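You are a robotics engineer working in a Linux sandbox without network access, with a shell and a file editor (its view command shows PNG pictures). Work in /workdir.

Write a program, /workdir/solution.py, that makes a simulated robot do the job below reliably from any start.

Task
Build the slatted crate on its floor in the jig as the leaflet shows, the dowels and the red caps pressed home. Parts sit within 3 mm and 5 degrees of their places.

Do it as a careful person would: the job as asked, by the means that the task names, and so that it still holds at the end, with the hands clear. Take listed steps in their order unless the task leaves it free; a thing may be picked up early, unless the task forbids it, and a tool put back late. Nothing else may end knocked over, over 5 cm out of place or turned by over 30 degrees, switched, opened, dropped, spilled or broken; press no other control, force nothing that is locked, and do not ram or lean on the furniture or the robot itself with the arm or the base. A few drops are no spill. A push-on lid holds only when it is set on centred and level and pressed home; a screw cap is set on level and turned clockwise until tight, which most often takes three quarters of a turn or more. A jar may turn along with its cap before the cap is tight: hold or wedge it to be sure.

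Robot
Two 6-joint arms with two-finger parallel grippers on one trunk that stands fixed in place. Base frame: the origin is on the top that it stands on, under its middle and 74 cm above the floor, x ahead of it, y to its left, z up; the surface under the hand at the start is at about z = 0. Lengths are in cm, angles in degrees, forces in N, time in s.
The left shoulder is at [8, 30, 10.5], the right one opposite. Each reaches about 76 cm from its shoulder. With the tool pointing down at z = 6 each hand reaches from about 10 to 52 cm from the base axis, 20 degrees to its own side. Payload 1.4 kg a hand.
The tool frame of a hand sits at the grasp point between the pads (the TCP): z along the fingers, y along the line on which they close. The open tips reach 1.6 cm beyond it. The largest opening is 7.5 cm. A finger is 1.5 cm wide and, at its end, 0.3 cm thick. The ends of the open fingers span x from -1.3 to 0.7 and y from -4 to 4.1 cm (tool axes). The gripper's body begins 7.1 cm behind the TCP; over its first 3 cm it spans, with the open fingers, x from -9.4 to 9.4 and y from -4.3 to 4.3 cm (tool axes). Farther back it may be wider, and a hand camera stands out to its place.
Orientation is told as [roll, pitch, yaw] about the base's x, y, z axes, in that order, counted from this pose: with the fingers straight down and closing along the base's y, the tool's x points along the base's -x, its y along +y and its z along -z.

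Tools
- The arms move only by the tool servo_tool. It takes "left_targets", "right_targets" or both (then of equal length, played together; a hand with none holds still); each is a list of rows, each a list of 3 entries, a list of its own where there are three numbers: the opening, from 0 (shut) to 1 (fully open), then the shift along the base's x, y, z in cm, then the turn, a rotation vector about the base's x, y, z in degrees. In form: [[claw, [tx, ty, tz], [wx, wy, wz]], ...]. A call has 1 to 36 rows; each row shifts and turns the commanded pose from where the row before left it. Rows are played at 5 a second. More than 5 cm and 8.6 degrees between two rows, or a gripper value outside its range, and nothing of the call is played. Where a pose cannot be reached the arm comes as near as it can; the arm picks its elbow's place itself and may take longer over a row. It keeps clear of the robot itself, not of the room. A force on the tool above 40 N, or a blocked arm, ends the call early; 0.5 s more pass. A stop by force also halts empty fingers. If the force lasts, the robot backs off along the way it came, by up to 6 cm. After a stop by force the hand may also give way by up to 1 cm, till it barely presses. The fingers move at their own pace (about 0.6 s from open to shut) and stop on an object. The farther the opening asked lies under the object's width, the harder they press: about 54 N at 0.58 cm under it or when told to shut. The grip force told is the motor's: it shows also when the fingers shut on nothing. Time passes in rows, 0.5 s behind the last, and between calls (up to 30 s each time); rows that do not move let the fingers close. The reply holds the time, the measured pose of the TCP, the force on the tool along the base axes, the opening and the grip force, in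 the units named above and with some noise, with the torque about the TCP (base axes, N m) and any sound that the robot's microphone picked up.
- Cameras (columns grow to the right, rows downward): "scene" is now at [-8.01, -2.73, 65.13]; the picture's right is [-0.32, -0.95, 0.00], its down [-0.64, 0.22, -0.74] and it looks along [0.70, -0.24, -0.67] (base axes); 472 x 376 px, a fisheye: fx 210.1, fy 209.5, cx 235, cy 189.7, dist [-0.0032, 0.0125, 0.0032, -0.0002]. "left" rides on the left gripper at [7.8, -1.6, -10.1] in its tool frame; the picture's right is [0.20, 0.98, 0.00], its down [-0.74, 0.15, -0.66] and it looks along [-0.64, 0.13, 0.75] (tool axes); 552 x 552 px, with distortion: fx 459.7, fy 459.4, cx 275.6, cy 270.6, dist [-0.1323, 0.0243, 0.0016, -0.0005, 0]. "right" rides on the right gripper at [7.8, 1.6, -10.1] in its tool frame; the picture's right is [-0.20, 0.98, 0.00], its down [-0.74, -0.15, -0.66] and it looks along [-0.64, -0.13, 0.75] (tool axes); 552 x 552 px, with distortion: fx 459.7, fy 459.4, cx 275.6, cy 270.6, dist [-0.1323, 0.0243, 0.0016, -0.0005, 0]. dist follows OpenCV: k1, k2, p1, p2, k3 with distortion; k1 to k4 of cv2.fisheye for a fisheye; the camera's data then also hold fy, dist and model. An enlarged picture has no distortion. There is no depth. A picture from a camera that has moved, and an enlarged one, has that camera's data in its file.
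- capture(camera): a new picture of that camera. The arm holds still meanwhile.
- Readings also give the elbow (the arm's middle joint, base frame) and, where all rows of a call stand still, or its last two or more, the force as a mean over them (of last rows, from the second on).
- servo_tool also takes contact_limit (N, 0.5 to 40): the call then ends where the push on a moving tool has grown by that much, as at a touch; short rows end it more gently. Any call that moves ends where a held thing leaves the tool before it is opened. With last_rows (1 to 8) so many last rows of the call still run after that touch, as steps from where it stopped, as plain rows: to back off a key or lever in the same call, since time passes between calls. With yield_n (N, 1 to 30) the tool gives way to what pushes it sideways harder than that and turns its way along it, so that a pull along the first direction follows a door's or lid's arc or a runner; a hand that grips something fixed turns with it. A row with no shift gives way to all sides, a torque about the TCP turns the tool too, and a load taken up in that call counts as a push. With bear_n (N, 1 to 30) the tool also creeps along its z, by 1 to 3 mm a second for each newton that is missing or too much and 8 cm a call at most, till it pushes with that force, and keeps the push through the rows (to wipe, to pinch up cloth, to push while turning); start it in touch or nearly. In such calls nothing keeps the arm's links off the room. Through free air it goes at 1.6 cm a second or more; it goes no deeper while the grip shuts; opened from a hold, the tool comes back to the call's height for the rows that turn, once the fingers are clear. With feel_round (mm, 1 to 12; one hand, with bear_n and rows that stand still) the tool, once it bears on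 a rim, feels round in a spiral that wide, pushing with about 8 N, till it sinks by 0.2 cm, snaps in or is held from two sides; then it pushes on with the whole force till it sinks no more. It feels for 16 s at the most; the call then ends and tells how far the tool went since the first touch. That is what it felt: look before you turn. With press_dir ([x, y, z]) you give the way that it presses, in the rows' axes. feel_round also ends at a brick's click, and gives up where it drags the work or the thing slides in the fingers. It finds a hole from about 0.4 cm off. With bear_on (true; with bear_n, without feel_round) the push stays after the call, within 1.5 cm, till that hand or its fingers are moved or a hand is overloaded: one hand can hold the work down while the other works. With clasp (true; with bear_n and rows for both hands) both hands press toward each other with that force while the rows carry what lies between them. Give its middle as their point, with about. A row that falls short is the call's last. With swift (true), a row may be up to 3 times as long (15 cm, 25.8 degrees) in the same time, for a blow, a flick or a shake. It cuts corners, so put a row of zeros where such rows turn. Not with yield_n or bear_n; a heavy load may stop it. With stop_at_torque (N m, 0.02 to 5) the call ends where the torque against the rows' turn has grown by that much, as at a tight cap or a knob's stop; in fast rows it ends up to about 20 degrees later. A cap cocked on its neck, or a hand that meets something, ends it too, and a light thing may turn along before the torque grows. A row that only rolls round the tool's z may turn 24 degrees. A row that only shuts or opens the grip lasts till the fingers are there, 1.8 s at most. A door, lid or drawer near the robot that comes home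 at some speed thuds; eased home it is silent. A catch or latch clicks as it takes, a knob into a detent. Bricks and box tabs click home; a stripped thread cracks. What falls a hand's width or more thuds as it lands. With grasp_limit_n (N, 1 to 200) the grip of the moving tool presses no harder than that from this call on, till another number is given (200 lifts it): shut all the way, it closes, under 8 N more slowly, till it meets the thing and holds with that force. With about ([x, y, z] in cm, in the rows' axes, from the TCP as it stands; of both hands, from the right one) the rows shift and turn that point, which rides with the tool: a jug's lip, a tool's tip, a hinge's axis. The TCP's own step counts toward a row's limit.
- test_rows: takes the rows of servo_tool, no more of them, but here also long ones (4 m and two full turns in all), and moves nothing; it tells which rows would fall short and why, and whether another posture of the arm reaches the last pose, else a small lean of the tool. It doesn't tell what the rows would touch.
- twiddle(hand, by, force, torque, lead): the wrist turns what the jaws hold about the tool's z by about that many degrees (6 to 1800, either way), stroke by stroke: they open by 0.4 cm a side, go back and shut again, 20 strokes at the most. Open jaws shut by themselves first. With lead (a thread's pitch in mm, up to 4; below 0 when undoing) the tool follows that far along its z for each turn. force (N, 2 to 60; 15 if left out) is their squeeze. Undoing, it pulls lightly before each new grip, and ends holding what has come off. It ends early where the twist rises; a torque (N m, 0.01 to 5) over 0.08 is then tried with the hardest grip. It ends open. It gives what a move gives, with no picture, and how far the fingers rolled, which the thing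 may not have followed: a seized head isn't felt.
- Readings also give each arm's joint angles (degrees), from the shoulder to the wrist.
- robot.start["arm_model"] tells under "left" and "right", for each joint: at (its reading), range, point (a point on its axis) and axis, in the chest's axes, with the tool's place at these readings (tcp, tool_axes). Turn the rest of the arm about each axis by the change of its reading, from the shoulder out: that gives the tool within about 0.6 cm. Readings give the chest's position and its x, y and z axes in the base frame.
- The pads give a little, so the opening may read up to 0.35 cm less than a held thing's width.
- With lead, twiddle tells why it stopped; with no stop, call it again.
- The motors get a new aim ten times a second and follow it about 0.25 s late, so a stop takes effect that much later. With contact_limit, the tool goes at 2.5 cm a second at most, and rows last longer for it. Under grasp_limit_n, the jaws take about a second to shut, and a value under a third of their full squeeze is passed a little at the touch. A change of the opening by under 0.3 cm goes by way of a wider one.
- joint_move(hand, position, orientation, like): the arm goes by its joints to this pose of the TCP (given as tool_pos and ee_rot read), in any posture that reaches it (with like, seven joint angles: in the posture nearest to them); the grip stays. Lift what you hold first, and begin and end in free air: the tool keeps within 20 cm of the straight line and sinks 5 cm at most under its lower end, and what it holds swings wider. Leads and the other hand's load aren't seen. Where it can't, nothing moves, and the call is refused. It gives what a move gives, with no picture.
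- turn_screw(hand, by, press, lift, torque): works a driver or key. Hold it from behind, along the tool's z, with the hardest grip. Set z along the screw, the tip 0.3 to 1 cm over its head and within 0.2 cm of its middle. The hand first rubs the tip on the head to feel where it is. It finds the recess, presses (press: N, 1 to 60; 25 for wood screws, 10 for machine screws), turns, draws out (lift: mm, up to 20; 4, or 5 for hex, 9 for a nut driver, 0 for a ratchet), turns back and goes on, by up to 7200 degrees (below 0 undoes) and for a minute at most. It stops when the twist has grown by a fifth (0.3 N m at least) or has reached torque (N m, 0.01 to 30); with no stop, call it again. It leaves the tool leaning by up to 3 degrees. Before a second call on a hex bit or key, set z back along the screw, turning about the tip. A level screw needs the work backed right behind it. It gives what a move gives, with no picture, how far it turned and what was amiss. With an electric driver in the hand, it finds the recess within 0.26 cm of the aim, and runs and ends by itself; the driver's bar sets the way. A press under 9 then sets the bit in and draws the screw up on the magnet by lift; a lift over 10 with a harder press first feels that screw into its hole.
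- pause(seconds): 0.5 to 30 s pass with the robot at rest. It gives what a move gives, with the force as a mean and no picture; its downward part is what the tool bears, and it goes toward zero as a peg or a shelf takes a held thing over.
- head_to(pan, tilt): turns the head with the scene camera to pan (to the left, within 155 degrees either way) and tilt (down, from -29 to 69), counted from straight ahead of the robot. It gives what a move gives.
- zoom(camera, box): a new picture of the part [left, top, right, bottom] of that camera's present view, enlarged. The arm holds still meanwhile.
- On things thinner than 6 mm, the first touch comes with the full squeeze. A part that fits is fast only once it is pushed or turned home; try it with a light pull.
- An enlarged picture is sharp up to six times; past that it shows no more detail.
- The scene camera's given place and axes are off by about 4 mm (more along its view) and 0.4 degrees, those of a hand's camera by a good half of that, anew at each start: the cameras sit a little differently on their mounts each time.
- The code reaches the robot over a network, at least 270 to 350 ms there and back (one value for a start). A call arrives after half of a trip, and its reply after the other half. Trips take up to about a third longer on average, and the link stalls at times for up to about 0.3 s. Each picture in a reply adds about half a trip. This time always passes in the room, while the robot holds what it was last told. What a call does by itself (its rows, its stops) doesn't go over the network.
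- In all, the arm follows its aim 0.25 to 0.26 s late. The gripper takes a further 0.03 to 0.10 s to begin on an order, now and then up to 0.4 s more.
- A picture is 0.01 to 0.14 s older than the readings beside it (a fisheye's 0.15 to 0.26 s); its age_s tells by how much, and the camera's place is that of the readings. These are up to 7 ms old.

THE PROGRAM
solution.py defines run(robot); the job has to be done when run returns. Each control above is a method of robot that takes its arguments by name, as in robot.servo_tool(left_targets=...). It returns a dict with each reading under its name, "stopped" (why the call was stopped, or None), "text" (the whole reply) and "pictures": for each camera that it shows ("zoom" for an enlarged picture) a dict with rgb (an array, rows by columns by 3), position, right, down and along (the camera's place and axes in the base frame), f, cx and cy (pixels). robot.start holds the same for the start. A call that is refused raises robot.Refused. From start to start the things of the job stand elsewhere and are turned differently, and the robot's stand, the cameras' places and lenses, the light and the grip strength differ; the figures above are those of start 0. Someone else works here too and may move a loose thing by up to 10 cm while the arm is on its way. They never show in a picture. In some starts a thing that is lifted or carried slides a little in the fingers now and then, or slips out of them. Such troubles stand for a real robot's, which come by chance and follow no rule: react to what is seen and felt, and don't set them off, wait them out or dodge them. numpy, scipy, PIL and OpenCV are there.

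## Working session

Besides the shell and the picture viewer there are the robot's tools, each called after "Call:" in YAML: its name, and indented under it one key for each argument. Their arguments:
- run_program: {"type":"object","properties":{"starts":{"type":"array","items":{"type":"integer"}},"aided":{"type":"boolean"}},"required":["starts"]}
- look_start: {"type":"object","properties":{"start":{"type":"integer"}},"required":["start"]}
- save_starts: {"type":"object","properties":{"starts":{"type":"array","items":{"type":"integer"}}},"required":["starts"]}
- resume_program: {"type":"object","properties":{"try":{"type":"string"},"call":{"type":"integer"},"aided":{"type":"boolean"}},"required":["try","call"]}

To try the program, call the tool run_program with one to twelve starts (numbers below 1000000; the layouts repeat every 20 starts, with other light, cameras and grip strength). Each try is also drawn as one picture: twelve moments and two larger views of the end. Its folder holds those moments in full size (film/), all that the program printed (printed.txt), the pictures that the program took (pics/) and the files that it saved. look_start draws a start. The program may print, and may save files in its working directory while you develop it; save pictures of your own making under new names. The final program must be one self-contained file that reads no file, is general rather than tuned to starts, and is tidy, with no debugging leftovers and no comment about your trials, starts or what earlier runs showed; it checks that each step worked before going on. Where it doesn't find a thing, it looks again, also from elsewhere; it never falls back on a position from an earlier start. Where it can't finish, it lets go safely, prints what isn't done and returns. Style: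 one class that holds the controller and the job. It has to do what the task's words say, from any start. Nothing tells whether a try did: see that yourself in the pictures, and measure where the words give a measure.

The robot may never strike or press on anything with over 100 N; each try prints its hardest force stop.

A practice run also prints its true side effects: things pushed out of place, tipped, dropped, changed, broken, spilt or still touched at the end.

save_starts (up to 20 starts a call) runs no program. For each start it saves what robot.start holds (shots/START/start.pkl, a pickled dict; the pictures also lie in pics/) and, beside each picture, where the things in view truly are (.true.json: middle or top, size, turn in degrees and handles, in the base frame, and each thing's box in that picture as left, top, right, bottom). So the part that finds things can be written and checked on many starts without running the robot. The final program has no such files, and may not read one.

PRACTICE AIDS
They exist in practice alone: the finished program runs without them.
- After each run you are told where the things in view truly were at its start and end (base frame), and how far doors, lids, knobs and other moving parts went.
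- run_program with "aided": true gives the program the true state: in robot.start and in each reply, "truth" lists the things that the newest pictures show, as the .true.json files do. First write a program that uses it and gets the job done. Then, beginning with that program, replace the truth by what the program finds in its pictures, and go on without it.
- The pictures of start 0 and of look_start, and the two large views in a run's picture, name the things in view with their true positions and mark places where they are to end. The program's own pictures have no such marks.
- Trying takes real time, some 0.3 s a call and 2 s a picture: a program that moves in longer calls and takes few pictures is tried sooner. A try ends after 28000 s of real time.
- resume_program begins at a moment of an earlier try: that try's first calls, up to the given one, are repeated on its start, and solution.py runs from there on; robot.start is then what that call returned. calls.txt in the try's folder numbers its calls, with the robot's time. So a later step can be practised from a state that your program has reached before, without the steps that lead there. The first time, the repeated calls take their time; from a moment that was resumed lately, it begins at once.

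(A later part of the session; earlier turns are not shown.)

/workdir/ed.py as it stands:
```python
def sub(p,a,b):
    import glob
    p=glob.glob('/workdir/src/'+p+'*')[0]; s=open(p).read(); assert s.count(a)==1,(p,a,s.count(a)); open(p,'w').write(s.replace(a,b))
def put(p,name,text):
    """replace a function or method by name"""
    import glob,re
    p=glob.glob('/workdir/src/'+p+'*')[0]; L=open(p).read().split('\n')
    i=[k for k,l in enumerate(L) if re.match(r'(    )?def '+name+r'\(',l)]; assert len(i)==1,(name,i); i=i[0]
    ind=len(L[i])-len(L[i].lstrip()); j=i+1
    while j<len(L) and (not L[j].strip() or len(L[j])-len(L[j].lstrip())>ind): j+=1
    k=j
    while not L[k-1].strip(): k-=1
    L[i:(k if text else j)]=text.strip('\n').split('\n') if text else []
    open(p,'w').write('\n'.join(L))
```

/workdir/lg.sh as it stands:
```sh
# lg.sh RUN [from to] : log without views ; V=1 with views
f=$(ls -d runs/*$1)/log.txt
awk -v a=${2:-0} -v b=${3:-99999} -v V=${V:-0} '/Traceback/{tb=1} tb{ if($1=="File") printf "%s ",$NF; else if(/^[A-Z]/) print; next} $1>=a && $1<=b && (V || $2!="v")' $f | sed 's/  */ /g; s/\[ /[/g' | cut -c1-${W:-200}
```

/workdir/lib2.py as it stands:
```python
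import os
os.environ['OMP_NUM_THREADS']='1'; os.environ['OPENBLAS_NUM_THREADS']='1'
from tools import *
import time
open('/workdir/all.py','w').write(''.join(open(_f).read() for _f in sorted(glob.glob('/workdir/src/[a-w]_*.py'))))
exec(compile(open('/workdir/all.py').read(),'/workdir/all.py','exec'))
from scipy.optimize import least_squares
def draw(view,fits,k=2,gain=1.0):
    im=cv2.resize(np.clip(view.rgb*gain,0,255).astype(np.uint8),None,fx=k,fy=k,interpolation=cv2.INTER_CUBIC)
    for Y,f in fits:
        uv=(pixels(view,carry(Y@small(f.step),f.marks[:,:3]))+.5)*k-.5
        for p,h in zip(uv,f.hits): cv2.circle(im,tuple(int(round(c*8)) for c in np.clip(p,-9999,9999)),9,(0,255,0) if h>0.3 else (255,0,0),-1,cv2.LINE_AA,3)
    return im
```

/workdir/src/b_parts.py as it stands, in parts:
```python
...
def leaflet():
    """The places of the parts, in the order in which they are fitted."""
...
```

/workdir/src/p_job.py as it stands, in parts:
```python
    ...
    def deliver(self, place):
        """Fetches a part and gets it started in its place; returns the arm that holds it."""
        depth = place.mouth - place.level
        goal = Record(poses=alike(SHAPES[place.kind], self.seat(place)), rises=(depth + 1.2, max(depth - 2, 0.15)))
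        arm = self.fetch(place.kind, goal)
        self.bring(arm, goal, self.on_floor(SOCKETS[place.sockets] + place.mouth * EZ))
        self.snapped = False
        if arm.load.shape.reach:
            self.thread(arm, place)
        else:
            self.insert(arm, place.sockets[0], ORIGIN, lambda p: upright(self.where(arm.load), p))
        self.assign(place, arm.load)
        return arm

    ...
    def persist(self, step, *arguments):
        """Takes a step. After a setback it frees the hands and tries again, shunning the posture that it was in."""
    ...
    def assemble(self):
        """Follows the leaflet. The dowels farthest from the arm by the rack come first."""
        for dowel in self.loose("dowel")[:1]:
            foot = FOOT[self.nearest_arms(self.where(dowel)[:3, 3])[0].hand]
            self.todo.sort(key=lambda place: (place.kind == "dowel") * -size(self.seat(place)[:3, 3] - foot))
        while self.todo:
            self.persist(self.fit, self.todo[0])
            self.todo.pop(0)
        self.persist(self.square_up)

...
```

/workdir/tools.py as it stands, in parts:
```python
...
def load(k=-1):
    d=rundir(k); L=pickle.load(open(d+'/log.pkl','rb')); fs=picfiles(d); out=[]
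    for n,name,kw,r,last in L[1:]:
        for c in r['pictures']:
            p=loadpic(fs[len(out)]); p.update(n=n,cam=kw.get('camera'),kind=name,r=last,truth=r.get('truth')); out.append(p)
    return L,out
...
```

```bash
cd /workdir; python - <<'E'
from ed import *
sub('p_','''        self.snapped = False
        if arm.load.shape.reach:''','''        if arm.load.shape.reach:''')
sub('p_','''        while self.todo:
''','''        while self.todo:
            self.snapped = False
''')
E
V=1 W=150 sh lg.sh 018_start205 770 812; echo; V=1 W=150 sh lg.sh 018_start218 490 530; cat rp.py; cat vv.py; ls runs/018_start205/state7* runs/018_start218/state4*
```

```text
770 v 770 l f0:43 g3:70 l7:57 g8:65 s10:62 s11:74 h12:75 h14:81 d16:77 d17:77 | s10[-2,-1,0] d16[-1,-1,0] d17[-1,-1,0] d18[0,2,0] d19[-1,-1,-1]
771 v 771 s f0:64 c1:85 c2:83 g3:65 l6:57 l7:60 g8:63 s10:67 s11:70 | s10[-1,-1,0] d16[-1,-1,0] d17[-1,-1,0] d18[0,2,0] d19[-1,-1,-1]
771 entered -1.0 [-0.6 -1.2 -15.9]
771 entered 1.0 [-0.3 -0.3 -5.2]
777 v 777 l f0:44 g3:72 l7:53 s10:70 s11:63 h12:75 h14:81 d16:80 d17:58 | d16[-2,-1,0] d17[-1,-1,0] d18[0,2,0] d19[-1,-1,-1]
777 fit_bar ('long', (0, 1), 4) === t 1334.4 real 1970
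777 pick right long [48.7 1.3 0.8] cost 2.5 gap 4.4 at [0.3 0. 1.3] pitch/roll [20. 0.1] q [36. 56. 46. 67. 73. -53.]
781 v 781 r l4:79 | d16[-2,-1,0] d17[-1,-1,0] d18[0,2,0] d19[-1,-1,-1]
782 SETBACK the long isn't where it was @ fit_bar fetch pick
782 locate long [48.7 1.3 0.8]
785 v 785 s f0:56 c2:78 g3:68 l4:79 l5:59 l6:63 g7:69 c8:76 s14:76 d17:43/13 d18:58 s19:52 | d15[-2,-1,0] d16[-1,0,0] d17[-1,-1,0] d18[-1,-1,-1]
788 v 788 l c2:81 | d15[-2,-1,0] d16[-1,0,0] d17[-1,-1,0] d18[-1,-1,-1]
790 v 790 l | d15[-2,-1,0] d16[-1,0,0] d17[-1,-1,0] d18[-1,-1,-1]
795 v 795 r | d15[-2,-1,0] d16[-1,0,0] d17[-1,-1,0] d18[-1,-1,-1]
797 v 797 r l4:83 s14:85 d18:71 | d15[-2,-1,0] d16[-1,0,0] d17[-1,-1,0] d18[-1,-1,-1]
801 v 801 l c2:85 | d15[-2,-1,0] d16[-1,0,0] d17[-1,-1,0] d18[-1,-1,-1]
802 v 802 l c2:85 | d15[-2,-1,0] d16[-1,0,0] d17[-1,-1,0] d18[-1,-1,-1]
805 v 805 r | d15[-2,-1,0] d16[-1,0,0] d17[-1,-1,0] d18[-1,-1,-1]
807 v 807 r f0:50 l4:81 g7:63 s14:45X20 s19:37X21 | d15[-2,-1,0] d16[-1,0,0] d17[-1,-1,0] d18[-1,-1,-1]
807 SETBACK a long part can't be found again @ recover locate
807 locate long [48.7 1.3 0.8]
810 v 810 s f0:53 c2:77 g3:66 l4:79 l5:61 l6:65 g7:68 c8:76 s14:79 d17:43 d18:57 s19:52 | d15[-1,-1,0] d16[-1,0,0] d17[-1,-1,0] d18[-1,-1,-1]

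490 feed [-0.2 0.5 2.7] -5.5 [3.3, -2.0, 7.2]
491 v 491 l l13:27X23 f0:67 s1:75 s2:78 h3:67 s4:83 s15:77 h16:60 d17:75 | l13[0,3,12] d17[0,0,-1] d18[-2,1,0] d19[0,0,-1] d20[-1,2,-1]
491 entered 1.0 [-0.1 0.8 -1.2]
491 SETBACK the left arm can't get there @ fit_bar thread glide
491 set_down left
492 ! ['stopped in row 7 (left hand): the held thing left the tool; the commanded pose is now the measured one']
492 SETBACK the left arm stopped (stopped in row 7 (left hand): the held thing left the tool; the commanded pose is now the measured one) @ recover fr
495 locate long [46.2 8.9 18.4]
498 v 498 s f0:62 s2:82 h3:71 s4:82 l5:76 g6:79 l7:81 c11:81 g12:76 l13:78 d16:66 d17:76 d18:47 d19:49 | d16[-1,1,-1] d17[-1,0,0] d18[0,1,-1] d19[-1,1
501 v 501 l f0:57 s2:77 h3:72 s4:83 s14:74 d16:74 d17:78 d19:19X43 | d16[-1,1,-1] d17[-1,0,0] d18[0,1,-1] d19[-2,1,-1]
501 located long 60.54996147058375 [49.2 4.2 2.6] [0.8 -0.6 -0.1] [0.1 -0.1 1. ] -0.8839946090888635
501 fit_bar ('long', (0, 1), 0) === t 795.1 real 1231
501 pick left long [32.4 34.9 0.8] cost 2.6 gap 4.4 at [0.5 0. 1.3] pitch/roll [30. 0.] q [2. 7. 122. 53. 120. 92.]
504 v 504 l l5:81 g12:73 | d16[-1,1,-1] d17[-1,0,0] d18[0,1,-1] d19[-1,1,-1]
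515 v 515 s f0:70 s2:82 h3:70 s4:80 g6:76 l7:82 d16:67 d17:77 d18:59 d19:58 l20:73 | l13[0,1,-1] d16[-1,1,-1] d17[-1,0,0] d18[0,1,-1] d19[-1,1,-1]
519 v 519 l l13:68 f0:64 s1:76 s2:77 h3:70 s4:83 s14:80 h15:65 d16:73 | l13[0,0,0] d16[-1,1,-1] d17[-1,0,0] d18[0,1,-1] d19[-1,1,-1]
520 v 520 r f0:64 h3:72 l5:77 g6:67 l7:82 l13:44 d16:55 d17:60 d18:71 d19:48 l20:64 | l13[0,0,0] d16[-1,1,-1] d17[-1,0,0] d18[0,1,-1] d19[-1,1,-1]
521 v 521 s f0:72 s2:84 h3:72 s4:78 g6:73 l13:70 d16:65 d18:58 d19:72 l20:64 | l13[0,0,0] d16[-1,1,-1] d17[-1,0,0] d18[0,1,-1] d19[-1,1,-1]
521 thread left
527 settled [-0. 0.4 -1.1]
528 v 528 l l13:63 f0:64 s1:76 s2:76 h3:69 s4:82 s14:81 h15:60 d16:71 | l13[-1,0,-1] d16[-1,1,-1] d17[-1,0,0] d18[0,1,-1] d19[-2,1,-1]
529 v 529 r f0:65 h3:73 l5:77 g6:66 l7:82 l13:47 d16:58 d17:71 d18:68 d19:20X31 l20:35X64 | l13[-1,0,-1] d16[-1,1,-1] d17[-1,0,0] d18[0,1,-1] d19[-2,1
530 v 530 s f0:70 s2:84 h3:75 s4:75 g6:55 l13:71 d16:65 d18:55 d19:54 l20:42 | l13[-1,0,-1] d16[-1,1,-1] d17[-1,0,0] d18[0,1,-1] d19[-2,1,-1]
530 line_up [0.5 1.4 -0.5] [0.1 1. 0.1]
from lib2 import *
import io
exec(compile(open('/workdir/src/z_dev.py').read(),'/workdir/src/z_dev.py','exec'))
class End(BaseException): pass
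class Replay:
    class Refused(Exception): pass
    def __init__(s,name):
        s.d=rundir(name); s.L=pickle.load(open(s.d+'/log.pkl','rb')); s.fs=picfiles(s.d); s.k=0; s.p=0; s.stop=1e9
        s.start=dict(s.L[0][3]); s.start['pictures']={c:loadpic(f) for c in ('scene','left','right') for f in glob.glob(s.d+f'/pics/000_{c}.png')}
    def __getattr__(s,control):
        def f(**kw):
            if s.k+1>=len(s.L) or s.k>=s.stop or s.L[s.k+1][1]!=control: raise End(s.k,control)
            s.k+=1; r=dict(s.L[s.k][3]); P={}
            for c,p in r['pictures'].items(): P[c]={**p,'rgb':np.array(Image.open(s.fs[s.p]).convert('RGB'))}; s.p+=1
            r['pictures']=P; return r
        return f
def truth(s):
    th={}
    for f in glob.glob(f'/workdir/shots/{s}/pics/*true.json'):
        for t in json.load(open(f))['things']: th[(t['name'],tuple(t['centre']))]=t
    return list(th.values())
def replay(name,stop=1e9,keep=True,out=None):
    r=Replay(name); r.stop=stop; d=Dev(r,out or io.StringIO()); d.checkpoint=lambda:None; V=[]; ad=d.adopt
    def adopt(*a):
        v=ad(*a)
        if keep: V.append(v)
        return v
    d.adopt=adopt
    try: d.build()
    except (End,RuntimeError) as e: print('end',repr(e))
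    return d,V
def render(chart):
    t=np.nan_to_num(chart.tint,nan=-9); im=np.full(t.shape[:2]+(3,),255,np.uint8)
    for c,col in (('table',(70,90,160)),('paper',(200,200,200)),('brown',(120,60,10)),('wood',(230,200,120)),('green',(0,160,0)),('red',(255,0,0))): im[has_colour(t,c)]=col
    im[t[...,0]==-9]=0
    for h in chart_holes(chart): cv2.circle(im,tuple(int(x) for x in ((h[:2]-CHART_LOW)/CELL)[::-1]),4,(255,0,255),2)
    return im[::-1,::-1]
# vv.py RUN n1 n2 ... [kind=cap] [half=70] [raw] : logged views with fitted marks
from lib2 import *
def vv(run,ns,kind=None,half=70,raw=False,cols=3,size=500,out='/workdir/v/a.png'):
    d=rundir(run); V={v[0]:v for v in pickle.load(open(d+'/views.pkl','rb'))}; fs=picfiles(d); ims=[]
    for n in ns:
        _,k,c,F=V[n]; view=make_view(loadpic(fs[k])); H,W=view.rgb.shape[:2]
        c0=np.array([W/2,H/2]); h=max(W,H)/2
        if kind:
            C=[x for x in F if x[0]==kind]
            if C:
                P=[pixels(view,carry(x[1],x[2])).mean(0) for x in C]; c0=min(P,key=lambda p:size_(p-[W/2,H/2])); h=half
        z=size/(2*h); M=np.array([[z,0,size/2-z*c0[0]],[0,z,size/2-z*c0[1]]])
        im=cv2.warpAffine(view.rgb,M,(size,size),flags=cv2.INTER_CUBIC)
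        if not raw:
            for name,Y,m,hits,s,Y0 in F:
                uv=pixels(view,carry(Y,m))@M[:,:2].T+M[:,2]
                for p,hh in zip(uv,hits): cv2.circle(im,tuple(int(round(c*8)) for c in np.clip(p,-9999,9999)),8,((0,255,0) if s else (0,200,255)) if hh>0.3 else (255,0,255),-1,cv2.LINE_AA,3)
        ims.append(im)
    sheet(ims,out,cols,labels=[f'{n} {V[n][2]}' for n in ns])
size_=size
if __name__=='__main__':
    kw=dict(a.split('=') for a in sys.argv[2:] if '=' in a); kw={k:(int(v) if v.isdigit() else v) for k,v in kw.items()}
    vv(sys.argv[1],[int(a) for a in sys.argv[2:] if a.isdigit()],**kw)
runs/018_start205/state739.pkl
runs/018_start205/state777.pkl
runs/018_start205/state782.pkl
runs/018_start205/state79.pkl
runs/018_start218/state427.pkl
runs/018_start218/state464.pkl
runs/018_start218/state491.pkl
runs/018_start218/state492.pkl
```

```bash
cd /workdir; cat lib2.py | head -20; python vv.py 018_start205 781 785 788 790 795 797 801 807 raw=1 cols=4 size=320
```

```text
import os
os.environ['OMP_NUM_THREADS']='1'; os.environ['OPENBLAS_NUM_THREADS']='1'
from tools import *
import time
open('/workdir/all.py','w').write(''.join(open(_f).read() for _f in sorted(glob.glob('/workdir/src/[a-w]_*.py'))))
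exec(compile(open('/workdir/all.py').read(),'/workdir/all.py','exec'))
from scipy.optimize import least_squares
def draw(view,fits,k=2,gain=1.0):
    im=cv2.resize(np.clip(view.rgb*gain,0,255).astype(np.uint8),None,fx=k,fy=k,interpolation=cv2.INTER_CUBIC)
    for Y,f in fits:
        uv=(pixels(view,carry(Y@small(f.step),f.marks[:,:3]))+.5)*k-.5
        for p,h in zip(uv,f.hits): cv2.circle(im,tuple(int(round(c*8)) for c in np.clip(p,-9999,9999)),9,(0,255,0) if h>0.3 else (255,0,0),-1,cv2.LINE_AA,3)
    return im
```

View /workdir/v/a.png

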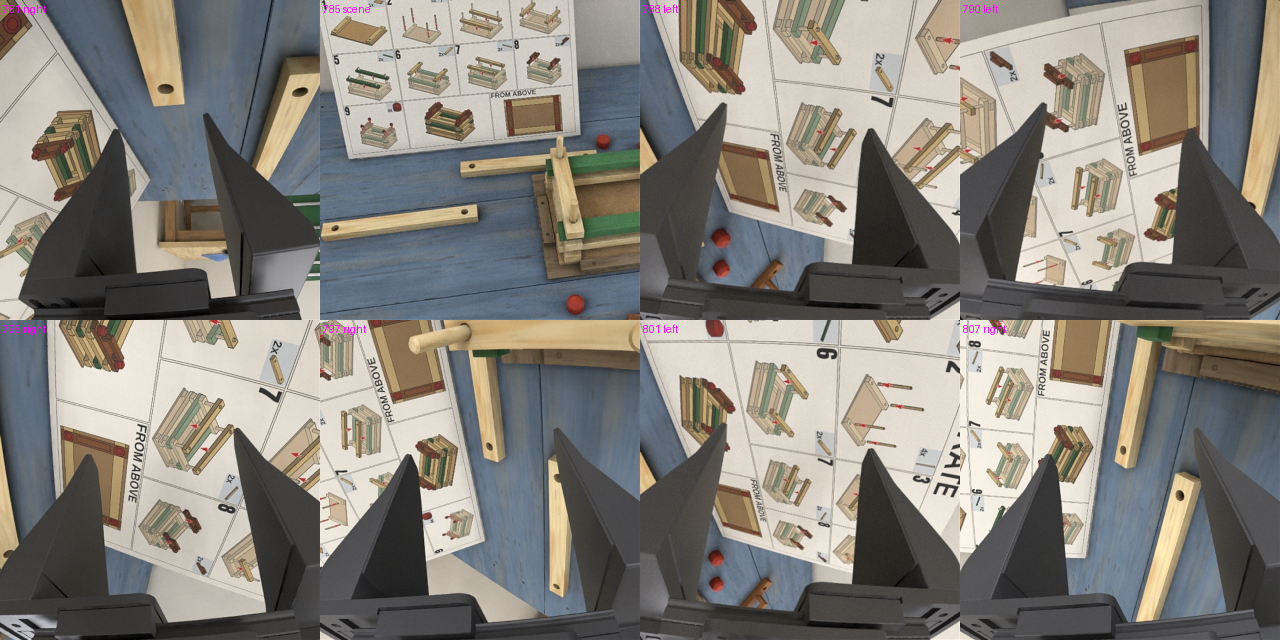

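```bash
cd /workdir; sed -n '/^def chart_bars/,/^def colour_votes/p' src/d_map.py
```

```text
def chart_bars(chart):
    """Likely slats and handles as (kind, pose), the likeliest first: a hole at the end of a strip of one colour."""
    rays, roundness, found = circle(240), cv2.dilate(chart.holes, disc(0.3)), []
    for hole, kind in itertools.product(chart_holes(chart), ("green", "long", "handle", "short")):
        shape = SHAPES[kind]
        strip = lattice((1, -0.6, 0), (2 * shape.reach - 1, 0.6, 0), 0.6)
        points = hole + rays[:, None] * strip[:, :1] + np.cross(EZ, rays)[:, None] * strip[:, 1:2]
        share = has_colour(read_chart(chart.tint, points), shape.colour).mean(1)
        far_hole = np.clip(read_chart(roundness, hole + 2 * shape.reach * rays) - 0.55, 0, 1)
        k = (ndimage.gaussian_filter1d(share, 2, mode="wrap") + far_hole).argmax()
        score = share[k] + far_hole[k] + read_chart(chart.holes, hole)
        if score > 1.75 and share[k] > 0.6 and (kind != "short" or far_hole[k] > 0.15):
            centre = hole + shape.reach * rays[k] + SLAT_THICK / 2 * EZ
            found.append((score, kind, hinge(2, heading(rays[k]), centre)))
    return [entry[1:] for entry in sorted(found, key=lambda entry: -entry[0])]


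def chart_floor(chart):
    """The floor's pose: four holes at the corners of a board."""
    holes = chart_holes(chart)
    for a, b in itertools.permutations(holes, 2):
        if abs(size(b - a) - 20.4) < 0.8:
            T = hinge(2, heading(b - a) - math.pi / 2, (a + b) / 2) @ pose(p=(6.1, 0, 0))
            miss = size(carry(T, 1.02 * SOCKETS)[:, None] - holes).min(1)
            board = read_chart(chart.tint, carry(T, lattice((-5, -7, 0), (5, 7, 0), 1.0)))
            if miss.max() < 0.9 and has_colour(board, "table").mean() < 0.2:
                return shifted(T, FLOOR_TOP * EZ)
    return None


def blobs(mask, thinnest):
    """The points of each patch of a mask, without its parts that are thinner than this."""
    mask = cv2.morphologyEx(mask.astype(np.uint8), cv2.MORPH_OPEN, disc(thinnest / 2))
    labels = ndimage.label(mask)[0]
    return [cell_points(np.argwhere(labels[box] == k + 1) + [box[0].start, box[1].start])
            for k, box in enumerate(ndimage.find_objects(labels))]


def chart_caps(chart):
    """The caps, as (kind, pose): red patches of their size with the table round them."""
    found = []
    for points in blobs(has_colour(chart.tint, "red"), 1.0):
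        centre = points.mean(0)
        around = has_colour(read_chart(chart.tint, centre + 2.9 * circle(24)), "table").mean()
        if 1.8 < len(points) * CELL ** 2 < 12 and size(points - centre).max() < 2.7 and around > 0.3:
            found.append(("cap", pose(p=centre)))
    return found


def chart_rack(chart):
    """The likeliest pose of the rack: four rods in a row."""
    rods = cv2.GaussianBlur(chart.rods, (0, 0), 2)
    peaks = cell_points(np.argwhere((rods == cv2.dilate(rods, disc(1.5))) & (rods > 0.2)))
    best, T = 0.0, None
    for peak, hole in itertools.product(peaks, RACK_HOLES[:2]):
        rows = peak + circle(180)[:, None] * (RACK_HOLES - hole)[:, None]
        scores = np.sqrt(read_chart(rods, rows)).sum(1)
        k = scores.argmax()
        if scores[k] > best:
            best, T = scores[k], hinge(2, 2 * k * DEG, rows[k].mean(0))
    return T


def chart_clutter(chart):
    """Low balls on what lies on the table or borders it."""
    table = has_colour(chart.barest, "table")
    other = cv2.erode((~np.isnan(chart.barest[..., 0]) & ~table).astype(np.uint8), disc(0.6))[::8, ::8] > 0
    other &= ndimage.distance_transform_edt(~table[::8, ::8]) < 9
    return balls_at(cell_points(8 * np.argwhere(other), 2.8), 0.8)


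def chart_leaflets(chart):
    """Balls on the sloping front of each sheet that stands on the table and hides the rest of it."""
    paper = has_colour(chart.tint, "paper")
    table = cv2.morphologyEx((has_colour(chart.tint, "table") & ~paper).astype(np.uint8), cv2.MORPH_OPEN, disc(0.45))
    slope = lattice((0, 0, 0), (16, 0, 24), 2.0)
    slope = slope[slope[:, 0] + slope[:, 2] / 2 < 16] @ [[1, 0, 0], [0, 1, 0], [0.5, 0, 1]] + 2 * EX
    run, fronts = round(12 / CELL), []
    for y in range(0, paper.shape[1], 13):
        for x in np.flatnonzero(ndimage.binary_opening(paper[:-run, y], iterations=3)):
            if table[:x, y].sum() > run and paper[x:x + run, y].mean() > 0.3 and table[x:, y].mean() < 0.1:
                fronts.append(cell_points(np.array([x, y])))
                break
    filling = [np.linspace(a, b, 8) for a, b in zip(fronts, fronts[1:]) if 3 < b[1] - a[1] < 17]
    fronts = np.concatenate([np.reshape(fronts, (-1, 3))] + filling)
    fronts[:, 0] = [np.median(fronts[np.abs(fronts[:, 1] - y) < 25, 0]) for y in fronts[:, 1]]
    return balls_at((fronts[:, None] + slope).reshape(-1, 3), 1.0)


# ---------------------------------------------------------------- parts that have fallen

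def colour_votes(view, colour, points, solids):
```

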